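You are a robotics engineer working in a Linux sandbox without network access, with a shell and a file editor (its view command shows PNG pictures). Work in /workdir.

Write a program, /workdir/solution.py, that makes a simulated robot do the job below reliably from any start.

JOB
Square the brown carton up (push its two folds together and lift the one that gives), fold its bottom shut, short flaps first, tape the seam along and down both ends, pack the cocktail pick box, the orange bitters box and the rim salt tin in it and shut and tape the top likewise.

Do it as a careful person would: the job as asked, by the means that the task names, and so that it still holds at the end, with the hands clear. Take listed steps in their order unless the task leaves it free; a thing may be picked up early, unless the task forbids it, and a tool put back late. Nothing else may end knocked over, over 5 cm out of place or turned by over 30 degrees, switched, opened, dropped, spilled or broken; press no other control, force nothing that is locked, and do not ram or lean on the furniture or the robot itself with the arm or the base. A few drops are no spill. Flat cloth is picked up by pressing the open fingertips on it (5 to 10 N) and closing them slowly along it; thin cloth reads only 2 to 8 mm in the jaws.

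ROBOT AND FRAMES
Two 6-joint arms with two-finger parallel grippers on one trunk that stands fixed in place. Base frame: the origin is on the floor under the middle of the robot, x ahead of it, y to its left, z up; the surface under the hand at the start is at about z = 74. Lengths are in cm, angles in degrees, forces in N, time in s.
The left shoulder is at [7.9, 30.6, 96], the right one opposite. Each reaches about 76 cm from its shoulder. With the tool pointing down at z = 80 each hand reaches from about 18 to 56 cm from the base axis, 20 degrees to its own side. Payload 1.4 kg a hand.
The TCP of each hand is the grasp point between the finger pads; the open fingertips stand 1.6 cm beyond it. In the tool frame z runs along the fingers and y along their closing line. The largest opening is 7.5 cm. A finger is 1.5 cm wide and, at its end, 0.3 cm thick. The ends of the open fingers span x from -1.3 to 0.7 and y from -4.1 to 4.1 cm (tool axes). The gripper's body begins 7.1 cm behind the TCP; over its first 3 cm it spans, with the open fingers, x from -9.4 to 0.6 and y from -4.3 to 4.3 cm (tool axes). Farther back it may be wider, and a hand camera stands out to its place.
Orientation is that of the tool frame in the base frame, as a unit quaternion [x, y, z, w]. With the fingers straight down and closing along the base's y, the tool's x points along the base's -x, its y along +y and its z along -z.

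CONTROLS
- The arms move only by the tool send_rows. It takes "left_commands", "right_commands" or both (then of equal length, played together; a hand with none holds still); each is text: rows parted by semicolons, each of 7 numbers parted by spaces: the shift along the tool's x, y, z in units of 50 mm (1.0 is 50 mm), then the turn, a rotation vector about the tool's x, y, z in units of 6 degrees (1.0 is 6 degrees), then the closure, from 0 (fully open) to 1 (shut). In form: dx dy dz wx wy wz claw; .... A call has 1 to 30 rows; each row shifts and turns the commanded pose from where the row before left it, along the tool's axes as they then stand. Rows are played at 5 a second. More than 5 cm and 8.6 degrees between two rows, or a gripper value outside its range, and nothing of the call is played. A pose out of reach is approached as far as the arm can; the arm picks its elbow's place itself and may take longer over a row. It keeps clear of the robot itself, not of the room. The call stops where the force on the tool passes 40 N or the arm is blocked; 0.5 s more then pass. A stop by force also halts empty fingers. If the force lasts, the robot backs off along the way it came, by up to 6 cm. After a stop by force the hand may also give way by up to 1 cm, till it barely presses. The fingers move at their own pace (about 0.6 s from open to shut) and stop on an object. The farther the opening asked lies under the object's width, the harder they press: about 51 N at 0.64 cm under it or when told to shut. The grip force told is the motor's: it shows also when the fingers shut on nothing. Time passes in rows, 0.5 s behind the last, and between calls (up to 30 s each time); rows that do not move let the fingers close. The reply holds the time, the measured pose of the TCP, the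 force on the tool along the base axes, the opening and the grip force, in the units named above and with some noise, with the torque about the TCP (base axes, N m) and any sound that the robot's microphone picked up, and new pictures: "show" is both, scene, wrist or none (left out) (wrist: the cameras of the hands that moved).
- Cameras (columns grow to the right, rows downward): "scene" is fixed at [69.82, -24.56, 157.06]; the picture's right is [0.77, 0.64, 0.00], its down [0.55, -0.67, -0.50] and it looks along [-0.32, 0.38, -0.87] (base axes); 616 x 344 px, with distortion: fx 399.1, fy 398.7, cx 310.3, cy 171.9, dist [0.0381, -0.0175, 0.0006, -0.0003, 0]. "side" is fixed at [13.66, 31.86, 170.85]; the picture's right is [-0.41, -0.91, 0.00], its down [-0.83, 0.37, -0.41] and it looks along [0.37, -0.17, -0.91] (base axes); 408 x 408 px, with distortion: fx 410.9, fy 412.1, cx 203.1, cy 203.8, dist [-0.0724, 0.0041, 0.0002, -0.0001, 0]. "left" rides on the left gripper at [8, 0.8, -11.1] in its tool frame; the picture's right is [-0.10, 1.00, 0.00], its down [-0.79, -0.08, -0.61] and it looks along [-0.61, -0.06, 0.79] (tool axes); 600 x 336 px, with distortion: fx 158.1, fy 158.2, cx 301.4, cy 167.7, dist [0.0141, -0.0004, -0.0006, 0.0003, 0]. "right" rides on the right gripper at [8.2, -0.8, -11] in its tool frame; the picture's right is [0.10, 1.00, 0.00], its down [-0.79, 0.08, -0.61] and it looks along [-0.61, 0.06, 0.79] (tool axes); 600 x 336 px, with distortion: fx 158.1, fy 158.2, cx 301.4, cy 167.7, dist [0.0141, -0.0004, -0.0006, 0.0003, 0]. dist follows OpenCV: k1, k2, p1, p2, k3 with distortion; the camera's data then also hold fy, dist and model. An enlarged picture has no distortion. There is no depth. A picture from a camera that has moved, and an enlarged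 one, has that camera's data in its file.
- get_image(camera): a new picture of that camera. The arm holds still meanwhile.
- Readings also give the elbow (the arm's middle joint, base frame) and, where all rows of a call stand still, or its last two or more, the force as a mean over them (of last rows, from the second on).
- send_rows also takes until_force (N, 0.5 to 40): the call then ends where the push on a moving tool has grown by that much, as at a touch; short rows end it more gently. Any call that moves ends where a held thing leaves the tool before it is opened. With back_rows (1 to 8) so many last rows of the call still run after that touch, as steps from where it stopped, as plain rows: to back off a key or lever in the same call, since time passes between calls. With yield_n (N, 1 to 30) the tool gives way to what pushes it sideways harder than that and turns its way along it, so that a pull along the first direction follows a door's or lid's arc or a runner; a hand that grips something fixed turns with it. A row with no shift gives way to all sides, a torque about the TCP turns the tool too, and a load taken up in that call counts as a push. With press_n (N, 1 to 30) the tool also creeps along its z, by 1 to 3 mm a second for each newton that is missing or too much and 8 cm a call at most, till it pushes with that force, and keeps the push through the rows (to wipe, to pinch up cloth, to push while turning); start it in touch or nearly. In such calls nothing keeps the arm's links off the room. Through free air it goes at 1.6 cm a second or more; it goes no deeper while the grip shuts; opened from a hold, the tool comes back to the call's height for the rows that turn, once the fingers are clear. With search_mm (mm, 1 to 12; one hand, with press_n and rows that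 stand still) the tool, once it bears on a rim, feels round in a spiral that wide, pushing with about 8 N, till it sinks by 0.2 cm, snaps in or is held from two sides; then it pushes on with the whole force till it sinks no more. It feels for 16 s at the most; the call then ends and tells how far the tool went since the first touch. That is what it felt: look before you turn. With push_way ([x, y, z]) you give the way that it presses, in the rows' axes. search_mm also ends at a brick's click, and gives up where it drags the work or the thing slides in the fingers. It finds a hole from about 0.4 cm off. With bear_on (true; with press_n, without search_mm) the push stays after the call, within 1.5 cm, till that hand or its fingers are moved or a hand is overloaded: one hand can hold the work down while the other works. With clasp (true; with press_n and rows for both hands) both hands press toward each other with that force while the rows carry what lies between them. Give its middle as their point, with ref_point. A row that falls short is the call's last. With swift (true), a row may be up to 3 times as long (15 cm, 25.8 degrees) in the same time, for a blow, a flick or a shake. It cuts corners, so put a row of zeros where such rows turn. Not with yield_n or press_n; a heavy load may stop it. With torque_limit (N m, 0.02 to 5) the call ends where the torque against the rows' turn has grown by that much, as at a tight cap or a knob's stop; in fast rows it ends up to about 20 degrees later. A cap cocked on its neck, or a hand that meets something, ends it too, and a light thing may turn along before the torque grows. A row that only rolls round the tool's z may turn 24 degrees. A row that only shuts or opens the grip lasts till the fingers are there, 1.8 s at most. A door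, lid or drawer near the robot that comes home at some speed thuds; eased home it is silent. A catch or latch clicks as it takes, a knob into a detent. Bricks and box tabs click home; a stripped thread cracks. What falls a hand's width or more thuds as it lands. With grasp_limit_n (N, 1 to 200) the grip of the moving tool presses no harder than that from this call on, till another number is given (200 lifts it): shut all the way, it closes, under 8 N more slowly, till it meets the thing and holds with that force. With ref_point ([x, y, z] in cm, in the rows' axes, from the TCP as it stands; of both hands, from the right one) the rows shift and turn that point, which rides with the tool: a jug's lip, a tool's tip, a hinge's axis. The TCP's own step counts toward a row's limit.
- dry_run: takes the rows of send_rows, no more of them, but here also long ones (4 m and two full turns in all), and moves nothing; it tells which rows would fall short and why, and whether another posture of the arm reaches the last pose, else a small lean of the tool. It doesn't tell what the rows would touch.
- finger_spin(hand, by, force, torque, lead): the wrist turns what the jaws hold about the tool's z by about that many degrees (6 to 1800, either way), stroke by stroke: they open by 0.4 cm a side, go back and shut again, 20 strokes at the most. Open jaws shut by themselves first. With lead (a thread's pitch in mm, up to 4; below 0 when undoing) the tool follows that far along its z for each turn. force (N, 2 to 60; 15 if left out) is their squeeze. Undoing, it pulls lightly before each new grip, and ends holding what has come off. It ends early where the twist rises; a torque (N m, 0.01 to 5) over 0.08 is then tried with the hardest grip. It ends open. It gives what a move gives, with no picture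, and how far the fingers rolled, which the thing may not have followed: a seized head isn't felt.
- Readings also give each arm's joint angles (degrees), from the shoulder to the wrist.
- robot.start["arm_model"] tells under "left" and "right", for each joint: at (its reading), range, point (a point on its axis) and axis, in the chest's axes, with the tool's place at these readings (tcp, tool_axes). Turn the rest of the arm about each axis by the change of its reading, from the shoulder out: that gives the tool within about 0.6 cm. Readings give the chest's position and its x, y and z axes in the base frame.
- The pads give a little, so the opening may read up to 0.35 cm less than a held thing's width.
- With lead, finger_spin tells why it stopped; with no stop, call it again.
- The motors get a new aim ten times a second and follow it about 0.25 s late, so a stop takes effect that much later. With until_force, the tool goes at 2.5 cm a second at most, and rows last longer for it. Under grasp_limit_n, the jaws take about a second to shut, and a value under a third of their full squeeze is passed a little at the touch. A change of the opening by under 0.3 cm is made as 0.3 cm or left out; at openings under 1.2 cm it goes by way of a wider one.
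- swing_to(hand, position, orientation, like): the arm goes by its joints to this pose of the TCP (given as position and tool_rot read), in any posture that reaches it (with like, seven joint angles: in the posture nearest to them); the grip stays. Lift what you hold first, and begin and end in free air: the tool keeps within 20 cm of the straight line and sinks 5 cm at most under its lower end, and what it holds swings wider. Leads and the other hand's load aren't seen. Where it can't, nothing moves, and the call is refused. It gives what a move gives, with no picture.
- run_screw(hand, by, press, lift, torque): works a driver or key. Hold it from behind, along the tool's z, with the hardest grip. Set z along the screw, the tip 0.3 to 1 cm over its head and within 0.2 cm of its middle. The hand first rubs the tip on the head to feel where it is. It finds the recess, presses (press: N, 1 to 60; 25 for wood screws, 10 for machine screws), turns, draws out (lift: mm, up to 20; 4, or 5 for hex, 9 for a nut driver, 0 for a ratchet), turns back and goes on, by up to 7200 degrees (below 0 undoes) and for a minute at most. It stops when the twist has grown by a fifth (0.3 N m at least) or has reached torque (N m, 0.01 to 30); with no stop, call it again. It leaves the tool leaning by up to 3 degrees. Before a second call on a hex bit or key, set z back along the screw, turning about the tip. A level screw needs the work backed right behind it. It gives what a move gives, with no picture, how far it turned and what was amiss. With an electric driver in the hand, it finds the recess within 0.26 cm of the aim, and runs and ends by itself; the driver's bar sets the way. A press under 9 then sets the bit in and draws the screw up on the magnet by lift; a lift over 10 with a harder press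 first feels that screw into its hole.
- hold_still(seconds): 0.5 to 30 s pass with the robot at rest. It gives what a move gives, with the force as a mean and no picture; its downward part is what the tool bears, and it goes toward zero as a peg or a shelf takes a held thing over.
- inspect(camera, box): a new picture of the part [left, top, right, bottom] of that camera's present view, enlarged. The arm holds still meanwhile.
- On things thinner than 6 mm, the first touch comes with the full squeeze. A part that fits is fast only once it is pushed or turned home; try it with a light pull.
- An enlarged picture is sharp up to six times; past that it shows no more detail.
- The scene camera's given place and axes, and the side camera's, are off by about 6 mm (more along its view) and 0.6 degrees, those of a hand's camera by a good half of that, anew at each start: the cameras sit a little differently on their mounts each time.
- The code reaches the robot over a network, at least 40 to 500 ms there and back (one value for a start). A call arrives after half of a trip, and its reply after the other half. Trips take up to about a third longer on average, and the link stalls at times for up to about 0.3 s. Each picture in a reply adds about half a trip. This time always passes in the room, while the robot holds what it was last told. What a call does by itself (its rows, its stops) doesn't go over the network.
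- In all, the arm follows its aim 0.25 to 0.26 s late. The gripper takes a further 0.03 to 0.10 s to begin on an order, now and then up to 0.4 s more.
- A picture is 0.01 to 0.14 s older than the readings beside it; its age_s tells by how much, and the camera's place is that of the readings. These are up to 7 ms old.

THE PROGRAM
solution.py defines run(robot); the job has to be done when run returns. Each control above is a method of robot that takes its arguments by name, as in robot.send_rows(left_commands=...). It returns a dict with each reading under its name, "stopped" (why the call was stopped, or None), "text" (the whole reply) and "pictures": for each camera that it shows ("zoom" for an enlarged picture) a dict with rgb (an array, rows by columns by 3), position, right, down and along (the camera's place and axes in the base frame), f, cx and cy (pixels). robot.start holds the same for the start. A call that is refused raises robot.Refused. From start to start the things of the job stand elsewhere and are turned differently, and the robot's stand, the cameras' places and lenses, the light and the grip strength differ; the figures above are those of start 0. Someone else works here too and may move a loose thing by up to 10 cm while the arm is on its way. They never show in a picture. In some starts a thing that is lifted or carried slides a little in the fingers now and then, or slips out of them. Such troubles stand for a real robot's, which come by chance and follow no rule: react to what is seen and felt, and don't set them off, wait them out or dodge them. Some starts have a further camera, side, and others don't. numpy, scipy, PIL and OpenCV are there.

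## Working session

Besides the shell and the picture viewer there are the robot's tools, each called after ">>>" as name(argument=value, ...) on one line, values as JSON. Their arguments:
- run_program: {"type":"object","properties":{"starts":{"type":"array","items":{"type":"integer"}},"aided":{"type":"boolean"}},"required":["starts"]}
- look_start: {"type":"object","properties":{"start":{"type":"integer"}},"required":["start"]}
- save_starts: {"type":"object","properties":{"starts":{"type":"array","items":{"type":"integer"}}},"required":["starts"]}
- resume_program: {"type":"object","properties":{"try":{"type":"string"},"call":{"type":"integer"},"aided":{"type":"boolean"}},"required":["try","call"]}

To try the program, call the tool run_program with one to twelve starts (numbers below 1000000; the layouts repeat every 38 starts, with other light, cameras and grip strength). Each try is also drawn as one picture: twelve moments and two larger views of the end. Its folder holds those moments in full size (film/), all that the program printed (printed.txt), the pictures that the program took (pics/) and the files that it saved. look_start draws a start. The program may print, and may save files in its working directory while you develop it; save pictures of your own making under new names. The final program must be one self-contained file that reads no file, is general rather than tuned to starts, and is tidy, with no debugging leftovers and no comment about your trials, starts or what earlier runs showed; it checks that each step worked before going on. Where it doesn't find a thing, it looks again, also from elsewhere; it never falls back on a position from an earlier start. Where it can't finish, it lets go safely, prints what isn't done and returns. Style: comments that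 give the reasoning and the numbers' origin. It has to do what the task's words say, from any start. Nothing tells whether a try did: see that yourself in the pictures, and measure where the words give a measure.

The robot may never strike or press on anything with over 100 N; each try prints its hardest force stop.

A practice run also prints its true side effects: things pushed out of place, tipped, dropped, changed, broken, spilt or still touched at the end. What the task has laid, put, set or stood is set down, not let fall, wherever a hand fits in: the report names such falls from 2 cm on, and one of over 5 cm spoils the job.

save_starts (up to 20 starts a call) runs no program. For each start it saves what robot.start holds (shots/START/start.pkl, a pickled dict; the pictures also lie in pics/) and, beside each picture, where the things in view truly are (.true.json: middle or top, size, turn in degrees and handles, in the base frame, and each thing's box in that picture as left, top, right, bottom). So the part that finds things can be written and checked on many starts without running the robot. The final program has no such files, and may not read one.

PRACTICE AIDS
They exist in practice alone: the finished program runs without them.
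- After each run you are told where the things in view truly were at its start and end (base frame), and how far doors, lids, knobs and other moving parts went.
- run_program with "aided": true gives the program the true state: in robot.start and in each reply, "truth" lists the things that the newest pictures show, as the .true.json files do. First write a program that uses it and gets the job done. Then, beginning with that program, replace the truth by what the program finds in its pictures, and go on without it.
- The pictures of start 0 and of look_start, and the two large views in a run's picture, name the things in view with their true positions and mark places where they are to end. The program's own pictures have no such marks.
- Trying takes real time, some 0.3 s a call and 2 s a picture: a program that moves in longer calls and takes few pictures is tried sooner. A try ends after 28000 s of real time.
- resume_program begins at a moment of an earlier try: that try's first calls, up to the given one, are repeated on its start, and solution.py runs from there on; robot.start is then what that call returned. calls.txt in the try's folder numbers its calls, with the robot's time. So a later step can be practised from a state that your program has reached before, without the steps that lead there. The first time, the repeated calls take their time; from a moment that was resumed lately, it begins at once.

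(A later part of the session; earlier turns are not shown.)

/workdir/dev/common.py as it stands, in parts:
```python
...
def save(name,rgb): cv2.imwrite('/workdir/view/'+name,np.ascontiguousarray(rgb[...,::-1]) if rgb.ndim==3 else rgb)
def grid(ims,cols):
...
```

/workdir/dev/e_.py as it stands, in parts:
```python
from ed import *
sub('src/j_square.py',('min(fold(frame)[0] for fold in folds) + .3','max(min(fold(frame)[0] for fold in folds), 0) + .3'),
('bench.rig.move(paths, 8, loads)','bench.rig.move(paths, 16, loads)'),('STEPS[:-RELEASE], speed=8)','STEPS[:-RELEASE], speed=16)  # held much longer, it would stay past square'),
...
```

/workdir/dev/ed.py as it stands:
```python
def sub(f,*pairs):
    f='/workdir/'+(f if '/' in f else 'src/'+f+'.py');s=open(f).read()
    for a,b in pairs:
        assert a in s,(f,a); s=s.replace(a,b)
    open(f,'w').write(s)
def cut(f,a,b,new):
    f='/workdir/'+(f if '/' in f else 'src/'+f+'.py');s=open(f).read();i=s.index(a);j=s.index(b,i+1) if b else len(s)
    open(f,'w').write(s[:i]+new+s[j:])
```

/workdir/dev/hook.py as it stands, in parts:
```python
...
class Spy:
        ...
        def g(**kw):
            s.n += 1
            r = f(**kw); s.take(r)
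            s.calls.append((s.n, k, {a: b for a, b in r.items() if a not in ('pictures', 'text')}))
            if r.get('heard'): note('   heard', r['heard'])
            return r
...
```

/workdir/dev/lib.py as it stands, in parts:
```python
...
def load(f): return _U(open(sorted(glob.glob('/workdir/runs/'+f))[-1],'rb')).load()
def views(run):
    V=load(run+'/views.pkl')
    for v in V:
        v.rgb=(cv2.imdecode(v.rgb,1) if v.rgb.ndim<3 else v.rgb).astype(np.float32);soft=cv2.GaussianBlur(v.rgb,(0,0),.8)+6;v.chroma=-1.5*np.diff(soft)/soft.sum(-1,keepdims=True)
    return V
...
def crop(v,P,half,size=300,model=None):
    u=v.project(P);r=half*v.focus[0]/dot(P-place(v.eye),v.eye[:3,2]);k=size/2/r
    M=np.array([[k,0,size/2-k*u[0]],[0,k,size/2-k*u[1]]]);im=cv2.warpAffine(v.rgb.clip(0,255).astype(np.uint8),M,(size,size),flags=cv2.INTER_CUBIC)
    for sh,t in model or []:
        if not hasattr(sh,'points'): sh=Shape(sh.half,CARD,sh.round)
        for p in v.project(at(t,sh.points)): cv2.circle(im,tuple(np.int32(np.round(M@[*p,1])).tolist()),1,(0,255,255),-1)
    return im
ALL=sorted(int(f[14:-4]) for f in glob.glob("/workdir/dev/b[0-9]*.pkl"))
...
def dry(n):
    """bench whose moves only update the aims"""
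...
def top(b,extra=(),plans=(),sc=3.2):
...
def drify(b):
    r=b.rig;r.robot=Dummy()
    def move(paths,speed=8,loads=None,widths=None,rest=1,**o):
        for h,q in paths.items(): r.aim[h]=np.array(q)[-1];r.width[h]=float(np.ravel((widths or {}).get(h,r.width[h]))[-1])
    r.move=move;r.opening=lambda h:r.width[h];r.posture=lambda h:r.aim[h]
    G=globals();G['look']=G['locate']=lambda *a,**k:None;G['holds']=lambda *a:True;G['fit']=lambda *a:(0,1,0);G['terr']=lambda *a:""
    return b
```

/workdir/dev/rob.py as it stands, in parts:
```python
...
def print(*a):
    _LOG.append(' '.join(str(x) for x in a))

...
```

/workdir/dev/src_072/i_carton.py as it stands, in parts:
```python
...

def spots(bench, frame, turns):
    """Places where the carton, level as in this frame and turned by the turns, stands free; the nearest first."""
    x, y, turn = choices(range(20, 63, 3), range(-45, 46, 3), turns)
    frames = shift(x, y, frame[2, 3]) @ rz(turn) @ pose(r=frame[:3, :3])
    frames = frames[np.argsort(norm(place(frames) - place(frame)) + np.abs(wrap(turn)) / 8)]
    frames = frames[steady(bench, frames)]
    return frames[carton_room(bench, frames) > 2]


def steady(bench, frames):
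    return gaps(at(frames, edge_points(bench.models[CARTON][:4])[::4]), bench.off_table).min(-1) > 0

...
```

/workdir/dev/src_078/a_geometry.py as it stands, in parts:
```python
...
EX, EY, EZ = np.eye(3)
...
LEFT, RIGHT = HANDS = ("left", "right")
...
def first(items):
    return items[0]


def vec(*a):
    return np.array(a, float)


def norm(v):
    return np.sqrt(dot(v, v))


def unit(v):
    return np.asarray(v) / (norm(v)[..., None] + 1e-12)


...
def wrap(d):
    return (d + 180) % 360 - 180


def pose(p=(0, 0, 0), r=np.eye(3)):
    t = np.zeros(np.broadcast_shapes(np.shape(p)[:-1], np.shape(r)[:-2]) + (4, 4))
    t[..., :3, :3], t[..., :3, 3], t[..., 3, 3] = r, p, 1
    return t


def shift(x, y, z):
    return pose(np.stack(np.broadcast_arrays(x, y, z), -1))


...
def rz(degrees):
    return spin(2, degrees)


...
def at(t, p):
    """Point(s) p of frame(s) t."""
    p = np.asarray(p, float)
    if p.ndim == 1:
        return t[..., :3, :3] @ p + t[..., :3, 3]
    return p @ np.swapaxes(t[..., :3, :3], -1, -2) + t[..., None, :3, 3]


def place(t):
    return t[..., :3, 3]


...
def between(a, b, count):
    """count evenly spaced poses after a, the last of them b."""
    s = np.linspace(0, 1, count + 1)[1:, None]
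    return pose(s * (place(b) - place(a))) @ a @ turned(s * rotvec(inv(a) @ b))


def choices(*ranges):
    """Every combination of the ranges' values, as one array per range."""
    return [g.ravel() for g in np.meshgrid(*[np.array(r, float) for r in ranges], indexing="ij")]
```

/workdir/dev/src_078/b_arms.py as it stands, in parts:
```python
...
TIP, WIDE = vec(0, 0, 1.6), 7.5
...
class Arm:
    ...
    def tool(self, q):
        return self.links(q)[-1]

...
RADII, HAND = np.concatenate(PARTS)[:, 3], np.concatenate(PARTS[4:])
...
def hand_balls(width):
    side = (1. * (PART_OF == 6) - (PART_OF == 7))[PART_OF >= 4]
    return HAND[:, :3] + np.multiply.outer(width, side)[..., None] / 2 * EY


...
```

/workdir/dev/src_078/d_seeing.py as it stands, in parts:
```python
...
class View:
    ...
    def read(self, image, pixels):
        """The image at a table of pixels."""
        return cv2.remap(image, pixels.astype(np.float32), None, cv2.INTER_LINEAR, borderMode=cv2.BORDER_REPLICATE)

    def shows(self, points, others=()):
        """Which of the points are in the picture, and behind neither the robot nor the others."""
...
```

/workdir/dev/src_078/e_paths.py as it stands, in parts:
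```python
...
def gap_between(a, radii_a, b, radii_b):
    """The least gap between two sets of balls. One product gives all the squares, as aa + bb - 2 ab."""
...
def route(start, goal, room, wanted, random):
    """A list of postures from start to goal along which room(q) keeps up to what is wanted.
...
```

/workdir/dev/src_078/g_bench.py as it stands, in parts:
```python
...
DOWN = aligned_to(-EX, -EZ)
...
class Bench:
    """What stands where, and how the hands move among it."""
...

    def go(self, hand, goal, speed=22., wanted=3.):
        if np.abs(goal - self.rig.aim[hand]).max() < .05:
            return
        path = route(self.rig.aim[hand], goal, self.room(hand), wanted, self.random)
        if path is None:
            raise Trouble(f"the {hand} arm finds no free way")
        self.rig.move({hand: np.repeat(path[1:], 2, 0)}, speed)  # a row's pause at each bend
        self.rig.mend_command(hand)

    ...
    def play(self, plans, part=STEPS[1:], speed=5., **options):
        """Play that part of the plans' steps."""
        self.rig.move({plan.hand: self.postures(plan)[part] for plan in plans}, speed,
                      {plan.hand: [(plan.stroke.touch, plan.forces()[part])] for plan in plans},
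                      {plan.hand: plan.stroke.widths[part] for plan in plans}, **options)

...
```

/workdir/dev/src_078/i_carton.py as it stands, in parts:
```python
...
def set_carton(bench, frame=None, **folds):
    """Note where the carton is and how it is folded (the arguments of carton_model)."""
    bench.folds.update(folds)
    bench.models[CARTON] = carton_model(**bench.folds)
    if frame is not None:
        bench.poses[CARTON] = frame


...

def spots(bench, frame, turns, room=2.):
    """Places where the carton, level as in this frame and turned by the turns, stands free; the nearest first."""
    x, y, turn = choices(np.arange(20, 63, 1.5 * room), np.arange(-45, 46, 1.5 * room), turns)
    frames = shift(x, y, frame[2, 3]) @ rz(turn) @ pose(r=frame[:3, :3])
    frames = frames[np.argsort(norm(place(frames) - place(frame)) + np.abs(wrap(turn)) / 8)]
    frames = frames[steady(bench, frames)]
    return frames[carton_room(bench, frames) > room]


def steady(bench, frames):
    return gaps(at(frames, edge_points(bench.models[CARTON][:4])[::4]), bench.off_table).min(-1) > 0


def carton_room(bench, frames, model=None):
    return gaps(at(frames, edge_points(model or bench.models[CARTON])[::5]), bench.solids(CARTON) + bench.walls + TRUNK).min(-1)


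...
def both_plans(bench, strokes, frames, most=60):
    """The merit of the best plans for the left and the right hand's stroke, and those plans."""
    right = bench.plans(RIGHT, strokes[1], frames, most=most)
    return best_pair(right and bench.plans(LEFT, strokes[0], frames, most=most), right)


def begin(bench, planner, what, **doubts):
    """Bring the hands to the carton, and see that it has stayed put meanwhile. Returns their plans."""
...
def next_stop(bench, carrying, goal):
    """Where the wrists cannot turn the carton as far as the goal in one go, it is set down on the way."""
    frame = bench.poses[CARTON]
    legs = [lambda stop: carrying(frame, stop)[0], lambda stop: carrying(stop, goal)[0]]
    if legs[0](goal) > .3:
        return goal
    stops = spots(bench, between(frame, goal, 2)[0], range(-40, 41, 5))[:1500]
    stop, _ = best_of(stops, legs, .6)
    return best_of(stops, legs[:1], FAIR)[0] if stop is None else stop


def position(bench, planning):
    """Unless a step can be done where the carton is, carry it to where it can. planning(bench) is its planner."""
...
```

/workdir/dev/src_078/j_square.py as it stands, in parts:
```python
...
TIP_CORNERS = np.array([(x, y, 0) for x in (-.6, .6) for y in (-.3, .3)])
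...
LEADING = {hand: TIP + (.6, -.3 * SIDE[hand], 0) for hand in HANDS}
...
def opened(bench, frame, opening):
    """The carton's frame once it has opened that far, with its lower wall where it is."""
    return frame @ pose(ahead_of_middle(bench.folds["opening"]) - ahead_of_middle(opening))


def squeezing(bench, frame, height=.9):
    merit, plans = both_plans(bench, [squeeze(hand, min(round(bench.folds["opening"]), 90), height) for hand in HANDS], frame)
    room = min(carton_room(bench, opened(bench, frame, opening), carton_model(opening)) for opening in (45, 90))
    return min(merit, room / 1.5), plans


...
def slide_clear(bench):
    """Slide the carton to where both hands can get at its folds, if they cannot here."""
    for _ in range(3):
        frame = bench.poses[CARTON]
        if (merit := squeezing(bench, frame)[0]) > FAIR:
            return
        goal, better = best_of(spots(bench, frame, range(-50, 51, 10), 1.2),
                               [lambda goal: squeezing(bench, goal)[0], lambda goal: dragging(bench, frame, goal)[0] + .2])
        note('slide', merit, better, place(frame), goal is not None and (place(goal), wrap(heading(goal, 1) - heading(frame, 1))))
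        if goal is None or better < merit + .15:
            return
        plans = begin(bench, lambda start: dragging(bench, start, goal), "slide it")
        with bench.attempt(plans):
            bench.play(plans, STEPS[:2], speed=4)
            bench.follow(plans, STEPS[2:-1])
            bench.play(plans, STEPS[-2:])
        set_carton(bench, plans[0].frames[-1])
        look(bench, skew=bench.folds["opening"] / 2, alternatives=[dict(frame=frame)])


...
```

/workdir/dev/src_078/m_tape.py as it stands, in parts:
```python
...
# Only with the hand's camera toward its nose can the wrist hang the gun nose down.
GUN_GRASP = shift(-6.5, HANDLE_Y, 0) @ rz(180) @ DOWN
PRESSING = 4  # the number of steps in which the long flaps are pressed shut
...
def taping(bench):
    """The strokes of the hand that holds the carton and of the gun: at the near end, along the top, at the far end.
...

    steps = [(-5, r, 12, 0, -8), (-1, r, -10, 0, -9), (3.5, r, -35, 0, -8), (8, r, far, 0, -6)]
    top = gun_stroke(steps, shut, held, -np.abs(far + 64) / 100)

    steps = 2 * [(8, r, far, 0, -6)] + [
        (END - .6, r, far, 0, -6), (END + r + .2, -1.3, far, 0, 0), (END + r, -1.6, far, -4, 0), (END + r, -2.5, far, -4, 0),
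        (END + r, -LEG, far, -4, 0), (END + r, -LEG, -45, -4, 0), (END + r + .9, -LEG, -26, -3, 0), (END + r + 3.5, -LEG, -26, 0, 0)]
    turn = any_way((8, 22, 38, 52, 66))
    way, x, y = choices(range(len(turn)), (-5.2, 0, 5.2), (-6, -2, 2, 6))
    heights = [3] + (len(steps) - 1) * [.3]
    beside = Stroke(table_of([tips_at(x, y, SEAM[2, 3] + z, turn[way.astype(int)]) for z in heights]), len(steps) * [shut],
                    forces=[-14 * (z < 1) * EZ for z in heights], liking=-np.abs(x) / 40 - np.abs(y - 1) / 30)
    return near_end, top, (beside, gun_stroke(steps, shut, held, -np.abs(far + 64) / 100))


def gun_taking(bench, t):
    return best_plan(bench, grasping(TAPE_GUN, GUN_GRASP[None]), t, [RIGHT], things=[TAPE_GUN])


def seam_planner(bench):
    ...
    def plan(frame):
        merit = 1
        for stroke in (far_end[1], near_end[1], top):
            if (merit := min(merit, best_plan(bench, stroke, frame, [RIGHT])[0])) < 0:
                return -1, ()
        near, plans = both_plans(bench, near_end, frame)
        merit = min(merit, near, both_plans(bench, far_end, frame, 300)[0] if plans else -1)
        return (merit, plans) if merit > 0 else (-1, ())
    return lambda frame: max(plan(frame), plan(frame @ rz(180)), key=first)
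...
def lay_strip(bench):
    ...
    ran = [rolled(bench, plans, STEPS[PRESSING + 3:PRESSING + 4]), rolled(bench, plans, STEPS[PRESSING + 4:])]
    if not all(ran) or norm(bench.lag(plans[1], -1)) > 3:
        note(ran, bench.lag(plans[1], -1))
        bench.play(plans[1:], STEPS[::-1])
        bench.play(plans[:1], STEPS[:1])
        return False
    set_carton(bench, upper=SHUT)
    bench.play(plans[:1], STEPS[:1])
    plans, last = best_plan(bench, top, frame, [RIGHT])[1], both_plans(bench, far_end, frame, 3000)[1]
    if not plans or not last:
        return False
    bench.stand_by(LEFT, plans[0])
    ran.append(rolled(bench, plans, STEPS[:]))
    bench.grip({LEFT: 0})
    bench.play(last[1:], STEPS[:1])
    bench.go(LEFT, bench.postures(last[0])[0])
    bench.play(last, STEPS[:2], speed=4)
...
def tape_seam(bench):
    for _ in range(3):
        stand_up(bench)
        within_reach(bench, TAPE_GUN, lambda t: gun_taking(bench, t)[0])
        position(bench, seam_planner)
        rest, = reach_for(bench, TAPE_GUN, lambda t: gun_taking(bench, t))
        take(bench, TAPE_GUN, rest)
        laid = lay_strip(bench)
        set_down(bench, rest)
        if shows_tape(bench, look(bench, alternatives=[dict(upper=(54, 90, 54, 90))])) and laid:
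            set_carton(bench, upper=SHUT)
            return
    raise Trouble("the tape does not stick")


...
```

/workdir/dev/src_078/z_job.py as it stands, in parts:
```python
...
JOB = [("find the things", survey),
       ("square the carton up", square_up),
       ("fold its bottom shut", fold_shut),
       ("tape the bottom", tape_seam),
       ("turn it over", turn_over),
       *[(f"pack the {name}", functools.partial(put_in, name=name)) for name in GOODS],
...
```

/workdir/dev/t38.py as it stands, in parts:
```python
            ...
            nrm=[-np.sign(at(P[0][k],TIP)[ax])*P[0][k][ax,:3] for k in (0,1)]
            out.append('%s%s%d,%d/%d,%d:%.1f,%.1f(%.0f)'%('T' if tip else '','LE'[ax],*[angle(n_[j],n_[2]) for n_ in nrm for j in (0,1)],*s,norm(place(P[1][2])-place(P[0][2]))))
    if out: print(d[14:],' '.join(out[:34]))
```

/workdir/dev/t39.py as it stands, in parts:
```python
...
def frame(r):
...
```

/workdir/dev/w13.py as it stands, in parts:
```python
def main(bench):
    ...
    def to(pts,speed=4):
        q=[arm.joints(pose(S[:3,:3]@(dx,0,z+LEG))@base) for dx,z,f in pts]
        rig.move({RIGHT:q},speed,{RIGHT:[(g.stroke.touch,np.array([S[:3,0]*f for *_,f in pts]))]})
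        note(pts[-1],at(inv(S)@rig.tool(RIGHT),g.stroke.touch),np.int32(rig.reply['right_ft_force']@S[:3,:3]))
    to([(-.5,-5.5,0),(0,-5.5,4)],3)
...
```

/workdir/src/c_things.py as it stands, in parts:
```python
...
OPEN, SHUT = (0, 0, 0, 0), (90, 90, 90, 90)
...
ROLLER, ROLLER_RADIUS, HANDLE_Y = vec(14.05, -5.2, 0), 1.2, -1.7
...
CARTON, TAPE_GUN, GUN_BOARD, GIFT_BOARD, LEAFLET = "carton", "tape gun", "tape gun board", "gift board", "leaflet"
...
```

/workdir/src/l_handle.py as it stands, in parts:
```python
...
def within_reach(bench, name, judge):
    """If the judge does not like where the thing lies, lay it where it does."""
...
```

```bash
cd /workdir/dev && cat > t46.py <<'E'
from lib import *
import lib
lib.GUN_GRASP=shift(-4.5,HANDLE_Y,0)@rz(180)@DOWN
b=dry(17);set_carton(b,opening=90,upper=(52,90,52,90),lower=OPEN)
ne,tp,(h,g)=taping(b)
G=at(g.tools,np.vstack([hand_balls(2.2),g.cargo[:,:3]]));r=np.append(HAND[:,3],g.cargo[:,3]);H=at(h.tools,hand_balls(0.))
t0=time.time();A=np.array([gap_between(x,r,H,HAND[:,3]).min(1) for x in G]);print(time.time()-t0,len(H),(A>1.7).sum(1),(A>2.5).sum(1),(A>3.5).sum(1))
T=at(h.tools[:,-1],TIP)[:,:2].round(1);ok=A.max(0)>2.2
print(*zip(*[a.tolist() for a in np.unique(T[ok],axis=0,return_counts=True)]))
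V=views('078_start33');e=load('078_start33/cp_s1_*.pkl');t=e.poses[TAPE_GUN]
c=[v for v in V if v.camera in('right',) and v.call<300 and v.shows(place(t)[None]).all()];c.sort(key=lambda v:norm(place(v.eye)-place(t)))
save('p.png',grid([crop(v,at(t,(-3,0,0)),12,450) for v in (c[0],c[2],[v for v in V if v.camera=='side'][0])],3))
E
python3 t46.py
```

```text
0.8092634677886963 6598 [3373 3474 3521] [3009 3143 3175] [2462 2568 2599]
([-5.2, -6.0], 490) ([-5.2, -2.0], 361) ([-5.2, 2.0], 217) ([-5.2, 6.0], 83) ([0.0, -6.0], 453) ([0.0, -2.0], 322) ([0.0, 2.0], 169) ([5.2, -6.0], 488) ([5.2, -2.0], 369) ([5.2, 2.0], 235) ([5.2, 6.0], 122)
```

View /workdir/view/p.png

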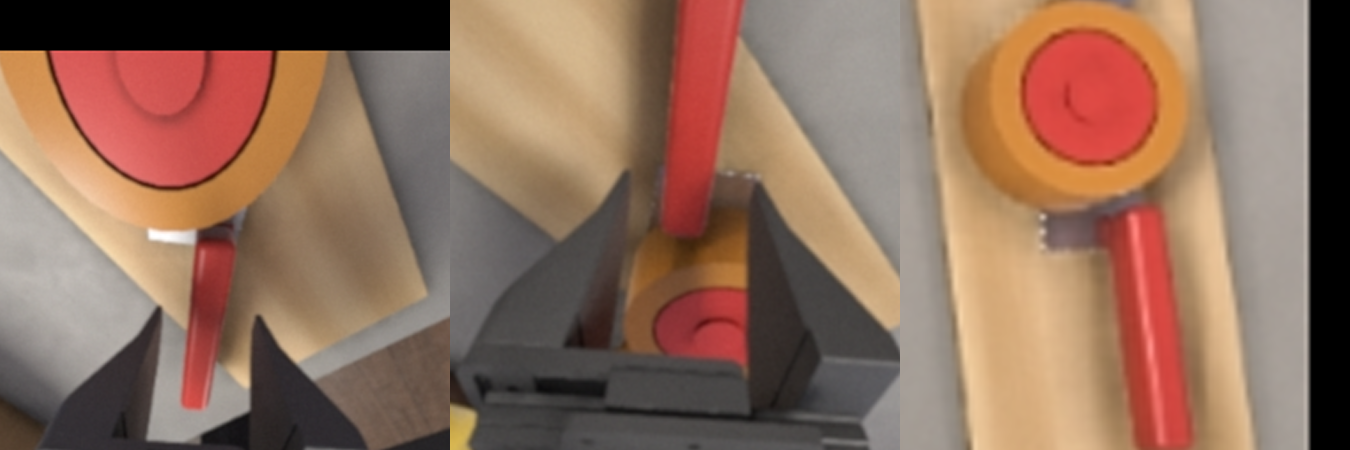

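```bash
cd /workdir/dev && cat > e_tmp.py <<'E'
from ed import *
sub('m_tape',('shift(-6.5, HANDLE_Y, 0)','shift(-4.6, HANDLE_Y, 0)'),('(-6, -2, 2, 6))','(-2.5, 2, 6))'),
('''        near, plans = both_plans(bench, near_end, frame)
        merit = min(merit, near, both_plans(bench, far_end, frame, 300)[0] if plans else -1)
''','''        near, plans = both_plans(bench, near_end, frame)
        merit = min(merit, near, both_plans(bench, far_end, frame, None)[0] if plans else -1)
'''),('both_plans(bench, far_end, frame, 3000)','both_plans(bench, far_end, frame, None)'),
('''        within_reach(bench, TAPE_GUN, lambda t: gun_taking(bench, t)[0])
        position(bench, seam_planner)
''','''        position(bench, seam_planner)
        within_reach(bench, TAPE_GUN, lambda t: gun_taking(bench, t)[0])
'''))
cut('i_carton','def spots(','def steady(','''def spots(bench, frame, turns):
    """Places where the carton, level as in this frame and turned by the turns, stands free; roomy and near ones first."""
    for room in (2, 1):
        x, y, turn = choices(np.arange(20, 63, 1.5 * room), np.arange(-45, 46, 1.5 * room), turns)
        frames = shift(x, y, frame[2, 3]) @ rz(turn) @ pose(r=frame[:3, :3])
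        frames = frames[np.argsort(norm(place(frames) - place(frame)) + np.abs(wrap(turn)) / 8)]
        frames = frames[steady(bench, frames)]
        yield from frames[carton_room(bench, frames) > room]


''')
sub('i_carton',('''spots(bench, between(frame, goal, 2)[0], range(-40, 41, 5))[:1500]''','''list(itertools.islice(spots(bench, between(frame, goal, 2)[0], range(-40, 41, 5)), 1500))'''))
sub('j_square',('range(-50, 51, 10), 1.2)','range(-50, 51, 10))'))
sub('g_bench',('''    def go(self, hand, goal, speed=22., wanted=3.):''','''    def go(self, hand, goal, speed=22.):'''),
('''        path = route(self.rig.aim[hand], goal, self.room(hand), wanted, self.random)
        if path is None:
''','''        for wanted in (3, 2, 1.5):
            if path := route(self.rig.aim[hand], goal, self.room(hand), wanted, self.random):
                break
        else:
'''))
E
python3 e_tmp.py; grep -n "\.go(" ../src/h_survey.py
cat > t21.py <<'E'
from lib import *
import lib,re,traceback
Bench.follow=lambda s,p,part:s.play(p,part)
def lk(b,flaps=(),skew=1,alternatives=()):
    if flaps: set_carton(b,upper=alternatives[0]['upper'])
N=[int(a) for a in sys.argv[2:]] or ALL[int(sys.argv[1])::2]
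lib.where=lambda:''
for n in N:
    b=drify(dry(n));lib.look=lk;t0=time.time();L=[];lib.note=lambda *a:L.append(' '.join('%.2f'%x if isinstance(x,float) else str(x) for x in a if not isinstance(x,list)))
    b.rig.heard="rip";lib.rolled=lambda b,p,s:(b.play(p,s),True)[1];lib.shows_tape=lambda *a:True
    def sq(b):
        slide_clear(b);p=begin(b,lambda f:squeezing(b,f),'square');b.play(p);set_carton(b,opened(b,b.poses[CARTON],90),opening=90)
    try:
        for i,(what,f) in list(enumerate(JOB))[1:int(os.environ.get('Q',99))]:
            (sq if i==1 else f)(b);L.append('<%d %.0fs>'%(i,time.time()-t0))
    except Trouble as e:
        L.append('T'+str(e).upper()+' '+'<'.join(f.name for f in traceback.extract_tb(sys.exc_info()[2])[:0:-1]));save(f'dry{n}.png',top(b))
    s='|'.join(x for x in L if x)
    if os.environ.get('V')=='1': s='|'.join(x for x in L if x[:1] in('<','T') or x[:3] in('pos','fet','sli'))
    if not os.environ.get('V'):
        M=[x for x in L if re.fullmatch(r'[a-z ]+ 0\.[23]\d',x)]
        s='carries %d fetches %d'%(s.count('carry'),s.count('fetch'))+' '+'|'.join(M)+(' s%d '%i+L[-1] if L[-1][0]=='T' else '')
    s=re.sub(r'(\d\.\d\d)\d+',r'\1',s)
    print(n,re.sub(r'array|np.float64|[\[\](),]| it\b|tape (?=g)|ition|\.(?=[ ,\]])',"",s).replace('1.00','1').replace(' 0.',' .').replace('  ',' '),'%.0fs'%(time.time()-t0),flush=True)
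E
(V=1 timeout 570 python3 t21.py 0 12 16 31 > /tmp/d0.txt & V=1 timeout 570 python3 t21.py 0 17 28 3 > /tmp/d1.txt; wait) ; cat /tmp/d0.txt /tmp/d1.txt
```

```text
29:        bench.go(hand, postures.pop(norm(postures - bench.rig.aim[hand]).argmin()))
31:    bench.go(hand, PARKED)
12 slide -1 1 37.4 20.11 81.85 38  21  81.85 -30.0|slide 1|<1 1s>|pos -1 .69 32 27 86 16|pos -1 .69 32 27 81 51|pos .35 1 32 27 -269 81|<2 7s>|pos -1 .69 44 12 71 -269|fetch gun -1 .20 False|TTHE HANDS CANNOT GET AT THE TAPE GUN reach_for<tape_seam 13s
16 slide -1 1 34.65 23.1 81.85 35  24  81.85 -20.0|slide 1|<1 0s>|pos -1 .69 29 24 -10 10|<2 4s>|pos -1 .39 39.5 18 -100 -10|pos -1 .39 39.5 18 -100 -50|pos .39 .39 39.5 18 -100 -100|fetch gun -1 .51 -10 -10  0 -80.0|<3 23s>|pos -1 1 38 18 -120 -100|<4 25s>|pos -1 .65 35 21 -50 -120|<5 32s>|<6 33s>|<7 33s>|pos -1 .64 35 30 -240 -230|pos .38 1 35 30 -230 -240|<8 39s>|pos -1 .65 39.5 15 80 -230|<9 51s>|<10 51s> 51s
31 slide .25 1 35.45 -4.26 81.85 35  -6  81.85 -20.0|slide 1|<1 1s>|<2 3s>|pos -1 .67 41 0 57 -13|fetch gun -1 1 0 0 0 20.0|<3 21s>|<4 21s>|pos .30 .65 38 0 -253 57|<5 30s>|<6 31s>|<7 31s>|pos -1 .63 41 0 -253 -253|<8 39s>|pos -1 .73 41 0 57 -253|<9 42s>|<10 42s> 42s
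17 slide -1.63 1 30.33 -4.55 81.85 32  -6  81.85 -20.0|slide 1|<1 1s>|<2 4s>|pos -1 .56 38 -6 30 0|fetch gun -1 1 0 0 0 40.0|<3 19s>|<4 20s>|pos .29 .65 41 0 -10 30|<5 32s>|<6 33s>|<7 33s>|<8 35s>|pos -1 .68 41 -6 0 -10|<9 41s>|<10 41s> 41s
28 slide -1 .98 32.67 -31.49 81.85 35  -30  81.85 50.0|slide .78|<1 0s>|pos -1 1 35 -24 -24 -4|pos -1 .69 35 -27 -84 -24|pos -1 .69 35 -27 -84 -54|pos .35 1 35 -27 -94 -84|<2 8s>|pos -1 .55 44 -24 -154 -94|fetch gun -1 1 0 0 0 40.0|<3 13s>|<4 14s>|pos -1 .65 35 -24 -134 -154|fetch cocktail pick box -1 .66 -14  0  -0.9 -80.0|<5 25s>|fetch orange bitters box -1 .66 -4 -4 0 -60.0|<6 27s>|<7 28s>|pos -1 .68 38 -27 66 46|<8 31s>|pos -1 .29 42.5 -19.5 26 66|pos .29 .29 42.5 -19.5 26 26|<9 61s>|<10 62s> 62s
3 slide -1.59 1 29.46 -20.98 81.85 32  -24  81.85 40.0|slide 1|<1 1s>|<2 3s>|pos -1 1 41 -18 41 -9|fetch gun -1 1 0 0 0 20.0|<3 9s>|<4 10s>|fetch cocktail pick box -1 .73 -28 -30  -0.9 20.0|<5 13s>|fetch orange bitters box -1 .44 -14 -30  -0.9 -20.0|<6 17s>|pos .39 .39 41 -18 41 41|<7 22s>|<8 24s>|pos -1 .50 41 -18 21 41|<9 30s>|<10 30s> 30s
```

```bash
cd /workdir/dev; cat X Y C G; ./G 078_start19 400 | sed -n '/== s1/,/== s2/p' | cut -c1-200 | head -40
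```

```text
#!/usr/bin/env python3
"""X run from to: leading corners relative to the folds (along fold, across toward short wall), from truth"""
import sys;sys.path.insert(0,'/workdir/dev')
from lib import *
calls,_=pickle.load(open(sorted(glob.glob('/workdir/runs/'+sys.argv[1]+'/calls.pkl'))[-1],'rb'));b=load(sys.argv[1]+'/end.pkl')
np.set_printoptions(precision=1)
for n,k,r in calls:
    if 'left_position' not in r or not int(sys.argv[2])<=n<=int(sys.argv[3]): continue
    T={t['name'][13:]:t for t in r.get('truth',[]) if t['name'].startswith('brown carton')};b.rig.reply=r
    P={h:at(b.rig.tool(h),LEADING[h]) for h in HANDS};out=[];w=None
    for h in HANDS:
        if h+' wall' in T:
            w=T[h+' wall'];ax=unit(vec(*w['axis']));u=unit(vec(*w['centre'])-w['pivot']);d=P[h]-w['pivot'];out+=[h[0],vec(d@ax,d@u,d@np.cross(ax,u))]
    if w: print(n,*out,'D %.2f'%norm(P[LEFT]-P[RIGHT]),'z %.1f %.1f'%(P[LEFT][2],P[RIGHT][2]),'raised %d'%angle(norm(ax[:2]),ax[2]),'W%d'%T.get('left wall',{}).get('now',-1),*['F%d,%d,%d'%tuple(r[h+'_ft_force']) for h in HANDS])
#!/usr/bin/env python3
"""Y run from to: fingertips in the true carton's frame (x across, y along, z up the walls)"""
import sys;sys.path.insert(0,'/workdir/dev')
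from lib import *
calls,_=pickle.load(open(sorted(glob.glob('/workdir/runs/'+sys.argv[1]+'/calls.pkl'))[-1],'rb'));b=load(sys.argv[1]+'/end.pkl')
np.set_printoptions(precision=1)
for n,k,r in calls:
    if 'left_position' not in r or not int(sys.argv[2])<=n<=int(sys.argv[3]) or k=='get_image': continue
    T={t['name'][13:]:t for t in r.get('truth',[]) if t['name'].startswith('brown carton')};b.rig.reply=r
    if not('left wall' in T and 'right wall' in T): print(n,'?');continue
    l,rr=T['left wall'],T['right wall'];c=(vec(*l['centre'])+rr['centre'])/2;y=unit(vec(*l['centre'])-rr['centre']);z=unit(vec(*l['axis']));z=unit(z-y*(y@z));K=pose(c,np.column_stack([np.cross(y,z),y,z]))
    print(n,'mid',c,'up',K[2,:3],*[at(inv(K)@b.rig.tool(h),TIP) for h in HANDS],'w',*[at(b.rig.tool(h),TIP) for h in HANDS],*['F%d,%d,%d'%tuple(r[h+'_ft_force']) for h in HANDS])
#!/usr/bin/env python3
"""C run from to: hands' tips and carton truth per call"""
import sys;sys.path.insert(0,'/workdir/dev')
from lib import *
calls,_=pickle.load(open(sorted(glob.glob('/workdir/runs/'+sys.argv[1]+'*/calls.pkl'))[-1],'rb'));b=load(sys.argv[1]+'*/end.pkl')
np.set_printoptions(precision=1)
for n,k,r in calls:
    if 'left_position' not in r or not int(sys.argv[2])<=n<=int(sys.argv[3]): continue
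    b.rig.reply=r;T={t['name']:t for t in r.get('truth',[])};c=T.get('brown carton',{})
    a = lambda k: '%d' % round(T['brown carton ' + k]['now']) if 'brown carton ' + k in T else '-'
    f=lambda v:','.join('%.1f'%x for x in v)
    print(n,*[x for h in HANDS for x in (f(at(b.rig.tool(h),TIP)),'F%d,%d,%d'%tuple(r[h+'_ft_force']))],'C',f(c.get('centre',[])),'y%s t%s'%(c.get('yaw',''),c.get('tilt','')),'W'+a('left wall'),*[a(k+e+' flap') for e in(' bottom',' top') for k in ('left', 'right', 'front', 'back') if len(sys.argv)>4],(r.get('stopped') or '')[11:25])
#!/bin/bash
# short log
/workdir/dev/L "$1" 400 | sed -E 's/err \[[^]]*\]//; s/\[.(left|right)., .(left|right).\]//; s/ +/ /g' | cut -c1-${2:-150}
65 == s1 square the carton up 144s cpu 10
65 square it up 1.00 
72 look [9.9] [ 0. -0.] 2.13 [] 0.4 |C 45.0 10.5 74.2 y -66.0 t 0 W 2 b 0 0 0 0 t 0 - 0 0
80 felt left -0.05 [-4.0, 5.0, 12.1]
80 felt right -0.10 [-2.4, -2.2, 6.3]
82 |C 45.3 10.5 74.4 y -67.0 t 1 W 38 b 0 0 0 0 t 0 - 0 0
85 |C 44.6 7.8 93.8 y -81.0 t 39 W 30 b 0 0 0 0 t 0 - 0 0
86 heard thud
90 look [ 0. 1. 0.5 1.2 0.7 1.1 1.3 1.6 1.7 1.2 0.6 2.4 0.7 -0.5 0.9 -0.5 -0.5 1.9 -0.5 2.6 2.6 2.3 1. -0.5 1.8 -0.5 -0.5 -0.5 -0.5 0.5 -0.5 -0.5 0.7] [-2.2 6.7] 52.83 [] 5.5 |C 44.5 15.1 77.7 y -73.0
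90 MISHAP Trouble('the carton does not look as it should') look:1367 < open_out:1736 < square_up:1744
96 look [8.8] [-3.7 5.9] 14.71 [] 0.4 |C 43.1 16.7 74.2 y -79.0 t 0 W 15 b -1 0 1 0 t 0 - 0 0
96 square it up 1.00 
103 look [8.8] [ 0. -0.] 15.05 [] 0.4 |C 43.1 16.7 74.2 y -79.0 t 0 W 15 b -1 0 1 0 t 0 0 0 0
108 felt left 0.01 [-4.7, 3.3, 9.8]
109 |C 42.3 15.8 74.4 y -76.0 t 2 W 24 b -1 1 2 0 t 0 0 0 0
110 BLOCKED stopped in row 20 (right hand): the force on the tool passed its limit at 43 N (the readings are from after the stop); the commanded pose is now the measured one |C 42.8 18.0 77.3 y -75.0 
113 mend left [ 0.4 0. -0.3] [ 1.6 -0.6 0.6]
115 mend right [0.3 0. 0.4] [-1.7 -1.3 0.2]
120 look [8.7 1.1 8.2 2.8 7.6] [-0.1 0.8] 13.30 [] 0.5 |C 42.5 17.4 74.2 y -75.0 t 0 W 14 b -1 0 1 0 t 0 0 0 0
120 square it up 0.95 
123 mend right [-0.2 0.3 -0.1] [ 0.7 -0. -0.8]
128 look [8.6] [ 0. -0.] 13.76 [] 0.4 |C 42.5 17.4 74.2 y -75.0 t 0 W 14 b -1 0 1 0 t 0 0 0 0
134 felt left -0.01 [-5.6, 5.3, 11.4]
135 |C 41.0 19.6 74.2 y -76.0 t 0 W 22 b -1 0 1 0 t 0 0 0 0
138 |C 41.1 22.5 79.2 y -78.0 t 29 W 13 b -1 0 1 0 t 1 0 -1 0
143 look [ 1.3 1.6 0.8 0.8 0.8 0. 1.2 1.9 0.9 0.8 0.7 1. -0.5 1.5 -0.5 -0.5 0.4 2.3 1.3 3.1 1.6 1.7 0.8 0.8 -0.5 -0.5 -0.5 -0.5 -0.5 -0.5 -0.5 -0.5 -0.5] [-0.7 4.6] 39.92 [] 4.9 |C 42.1 21.2 78.3 y -7
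143 MISHAP Trouble('the carton does not look as it should') look:1367 < open_out:1736 < square_up:1744
149 look [8.8] [-5.1 3.7] 3.41 [] 0.5 |C y None t None W 4 b -1 0 1 0 t 0 0 0 0
149 square it up 0.54 
156 look [9.1] [0. 0.] 3.57 [] 0.5 |C 39.5 21.6 74.2 y -91.0 t 0 W 4 b -1 0 1 0 t 0 0 0 0
163 felt left 0.05 [-4.2, 2.6, 7.2]
163 felt right -0.19 [-4.1, -3.7, 8.0]
165 |C 39.2 20.5 76.0 y -87.0 t 10 W 27 b -1 0 1 0 t 0 0 1 0
168 |C 39.6 24.3 80.9 y -89.0 t 40 W 24 b -1 0 1 0 t 0 0 1 0
173 look [ 0. -0.5 -0.5 2.1 1. 1.7 1.3 1.2 1. 1.4 1.4 1.1 0.9 -0.5 1.1 -0.5 -0.5 0.8 -0.5 1. 0.8 -0.5 1.8 1.8 1.2 -0.5 -0.5 -0.5 -0.5 -0.5 -0.5 -0.5 0.6] [0.3 4.9] 47.95 [] 5.6 |C 40.0 25.0 79.3 y -93
173 MISHAP Trouble('the carton does not look as it should') look:1367 < open_out:1736 < square_up:1744
179 look [8.5] [-2.8 3.3] 4.07 [] 0.6 |C y None t None W 4 b 0 0 1 0 t 0 0 0 0
179 slide -1 0.95 [36.3 17.7 81.8] (([38. , 14.4, 81.8]), (0.0))
179 slide it 1.00 
185 look [8.1] [0. 0.] 4.27 [] 0.5 |C 38.1 24.8 74.2 y -101.0 t 0 W 4 b 0 0 1 0 t 0 0 0 0
```

```bash
cd /workdir/dev && ./X 078_start19 80 86; ./X 078_start19 164 169; for r in 075 076 077 078; do for d in ../runs/${r}_*; do n=$(basename $d); echo -n "$n: "; sed -n '/== s1 /,/== s2/p' $d/log.txt 2>/dev/null | grep -E '^[0-9]+ (\|C|BLOCKED)' | head -6| sed -E 's/^([0-9]+) \|C [^ ]+ [^ ]+ ([^ ]+) y [^ ]+ t ([^ ]+) W ([^ ]+).*/[\1 z\2 t\3 W\4]/; s/^([0-9]+) BLOCKED.*\((left|right).*/[\1 BLK \2]/' | cut -c1-30| tr '\n' ' '; echo; done; done
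```

```text
80 l [ 0.3 16.5  0.4] r [-0.  15.8 -0.3] D 38.26 z 74.3 74.2 raised 90 W2 F-4,5,12 F-2,-2,6
81 l [ 0.2 14.9  0.2] r [ 0.4 13.9  0.5] D 33.87 z 74.9 80.6 raised 90 W27 F-4,11,-1 F4,-11,1
82 l [ 0.2 15.   0.3] r [ 0.3 14.2  0.4] D 33.39 z 74.8 82.9 raised 90 W37 F-1,6,0 F6,-5,2
83 l [ 0.2 15.1  0.1] r [-1.6 -9.4 -0.8] D 15.25 z 86.2 89.8 raised 96 W34 F0,2,-2 F4,0,1
84 l [ 0.2 14.7  0.4] r [-1.4 -9.7 -0.4] D 13.52 z 87.7 91.6 raised 96 W29 F0,12,-9 F5,-11,9
85 l [ 0.2 14.7  0.4] r [-1.4 -9.7 -0.4] D 13.52 z 87.7 91.6 raised 96 W29 F0,11,-10 F5,-10,9
86 l [ 2.7 12.5 -0.5] r [-0.9 13.1 -0.2] D 31.27 z 76.8 91.5 raised 90 W32 F0,0,-1 F0,0,0
164 l [ 0.6 15.2 -0. ] r [ 2.1  4.6 -3.5] D 27.29 z 77.5 81.6 raised 88 W31 F0,0,-1 F0,0,0
165 l [ 0.4 13.5 -0.6] r [ 1.9 11.1 -1.4] D 30.79 z 76.0 83.5 raised 90 W27 F-1,-1,0 F0,0,-2
166 l [ 0.8  6.9 -0.8] r [ 1.6  4.1 -0.8] D 18.86 z 82.1 89.7 raised 90 W30 F0,1,-2 F0,-1,0
167 l [ 1.8 -3.6  0.7] r [1.4 4.7 0.1] D 9.52 z 90.7 92.1 raised 90 W24 F0,1,0 F0,0,0
168 l [ 1.8 -3.6  0.7] r [1.4 4.7 0.1] D 9.52 z 90.7 92.1 raised 90 W24 F1,0,-1 F0,0,-1
169 l [ 1.5 13.6 -2.3] r [-0.2 10.5 -1.3] D 30.95 z 77.1 91.4 raised 90 W19 F0,0,-2 F2,1,0
075_start21: [79 z74.2 t0 W35] [82 z81.5 t44 W135] 
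075_start26: [80 z74.2 t0 W33] [83 z81.6 t45 W135] 
075_start27: [80 z74.4 t1 W35] [83 z81.6 t46 W135] 
075_start29: [81 z74.3 t1 W36] [84 z81.6 t43 W135] 
075_start30: [82 z74.3 t0 W32] [85 z81.7 t44 W135] 
075_start31: [99 z74.3 t1 W36] [102 z81.7 t44 W135] 
076_start21: 
077_start21: 
078_start19: [82 z74.4 t1 W38] [85 z93.8 t39 W30] [109 z74.4 t2 W24] [110 BLK right] [135 z74.2 t0 W22] [138 z79.2 t29 W13] 
078_start26: [79 z74.2 t0 W33] [82 z81.5 t45 W135] 
078_start30: [80 BLK left] [103 z74.2 t0 W32] [106 z81.9 t47 W135] 
078_start32: [100 z76.4 t12 W2] [121 z74.4 t1 W33] [124 z81.3 t43 W135] 
078_start33: [101 z74.2 t0 W34] [104 z81.7 t45 W135] 
078_start34: [101 z74.2 t0 W34] [104 z81.4 t44 W135] 
078_start36: [83 z74.2 t0 W35] [86 z81.6 t45 W135] 
078_start37: [78 z74.3 t0 W36] [81 z81.5 t44 W135] 
```

```bash
cd /workdir/dev && cat > t47.py <<'E'
from lib import *
np.set_printoptions(precision=1)
import re
for d in sorted(sum([glob.glob(f'/workdir/runs/{r}_*') for r in sys.argv[1:]],[])):
    log=open(d+'/log.txt').read()
    if '== s1 ' not in log: continue
    seg=log[log.index('== s1 '):];seg=seg[:seg.index('== s2')] if '== s2' in seg else seg
    N=[int(m) for m in re.findall(r'felt right.*\n(\d+) \|C',seg)]
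    calls,_=pickle.load(open(d+'/calls.pkl','rb'));b=load(d[14:]+'/end.pkl')
    for n,k,r in calls:
        if n in N or n+1 in N:
            T={t['name'][13:]:t for t in r.get('truth',[]) if t['name'].startswith('brown carton')};b.rig.reply=r
            P={h:at(b.rig.tool(h),LEADING[h]) for h in HANDS};y=unit((P[LEFT]-P[RIGHT])*(1,1,0));R=np.column_stack([np.cross(y,EZ),y,EZ])
            t=R.T@b.rig.tool(RIGHT)[:3,:3];F=vec(*r['right_ft_force'])@R;C=(TIP+TIP_CORNERS-LEADING[RIGHT])@t.T
            if n in N: print('| W%d'%T.get('left wall',T.get('right wall',{})).get('now',-1),'F',F.round(),'z',t[:,2],'corners',*['%.1f,%.1f'%(-c[1],c[2]) for c in C if norm(c)>.1])
            else: print(d[14:17],d[23:],n,'W%d'%T.get('left wall',T.get('right wall',{})).get('now',-1),F.round(),end=' ')
E
python3 t47.py 075 078
```

```text
075 21 78 W17 [ -0. -21.   1.] | W35 F [-0. -6. -0.] z [ 0.5  0.6 -0.6] corners 0.6,0.4 0.1,0.7 0.5,-0.3
075 26 79 W15 [  3. -20.   1.] | W33 F [ 1. -7.  1.] z [ 0.3  0.5 -0.8] corners 0.8,-0.0 0.3,0.3 0.5,-0.3
075 27 79 W11 [  1. -27.   1.] | W35 F [-1. -5. -1.] z [ 0.4  0.4 -0.8] corners 0.9,0.0 0.4,0.4 0.5,-0.3
075 29 80 W20 [  1. -17.   2.] | W36 F [-1. -7.  0.] z [ 0.   0.3 -1. ] corners 1.3,-0.4 1.0,-0.3 0.2,-0.1
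075 30 81 W21 [  0. -12.   1.] | W32 F [ 1. -7.  1.] z [ 0.6  0.4 -0.7] corners 0.9,0.3 0.4,0.6 0.5,-0.3
075 31 98 W24 [  0. -13.   2.] | W35 F [ 1. -7.  1.] z [ 0.   0.3 -1. ] corners 1.3,-0.4 1.0,-0.3 0.3,-0.1
078 19 81 W27 [  0. -12.   2.] | W37 F [ 4. -8.  3.] z [ 0.4  0.4 -0.8] corners 0.9,0.0 0.4,0.3 0.5,-0.3
078 19 164 W31 [-1. -0. -1.] | W27 F [ 1. -1. -2.] z [ 0.5  0.7 -0.6] corners 0.6,0.3 0.2,0.7 0.4,-0.4
078 19 214 W23 [ -3. -29.   9.] | W36 F [ 0. -8.  1.] z [ 0.5  0.6 -0.6] corners 0.6,0.4 0.2,0.7 0.5,-0.3
078 26 78 W15 [ -1. -21.   0.] | W32 F [-1. -8.  0.] z [ 0.3  0.5 -0.8] corners 0.8,-0.0 0.3,0.3 0.5,-0.3
078 30 102 W21 [  1. -14.   2.] | W32 F [-0. -7. -1.] z [ 0.5  0.6 -0.6] corners 0.6,0.4 0.1,0.7 0.5,-0.3
078 32 99 W2 [  3. -13.   0.] | W2 F [  3. -11.   2.] z [ 0.1  0.3 -1. ] corners 1.2,-0.3 0.9,-0.2 0.4,-0.2
078 32 120 W22 [  3. -15.   1.] | W32 F [-0. -8.  1.] z [ 0.1  0.3 -0.9] corners 1.2,-0.4 0.8,-0.2 0.4,-0.2
078 33 100 W21 [ -1. -18.   3.] | W34 F [ 1. -7. -1.] z [ 0.5  0.6 -0.6] corners 0.6,0.4 0.1,0.7 0.5,-0.3
078 34 100 W21 [ -0. -14.   1.] | W33 F [ 3. -6.  1.] z [ 0.6  0.4 -0.6] corners 0.8,0.4 0.3,0.7 0.5,-0.3
078 36 82 W21 [ -1. -13.   2.] | W34 F [-0. -7. -0.] z [ 0.5  0.6 -0.6] corners 0.6,0.4 0.1,0.7 0.5,-0.3
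078 37 77 W22 [ -1. -14.   2.] | W35 F [-1. -8.  1.] z [ 0.5  0.6 -0.6] corners 0.6,0.4 0.2,0.7 0.5,-0.3
```

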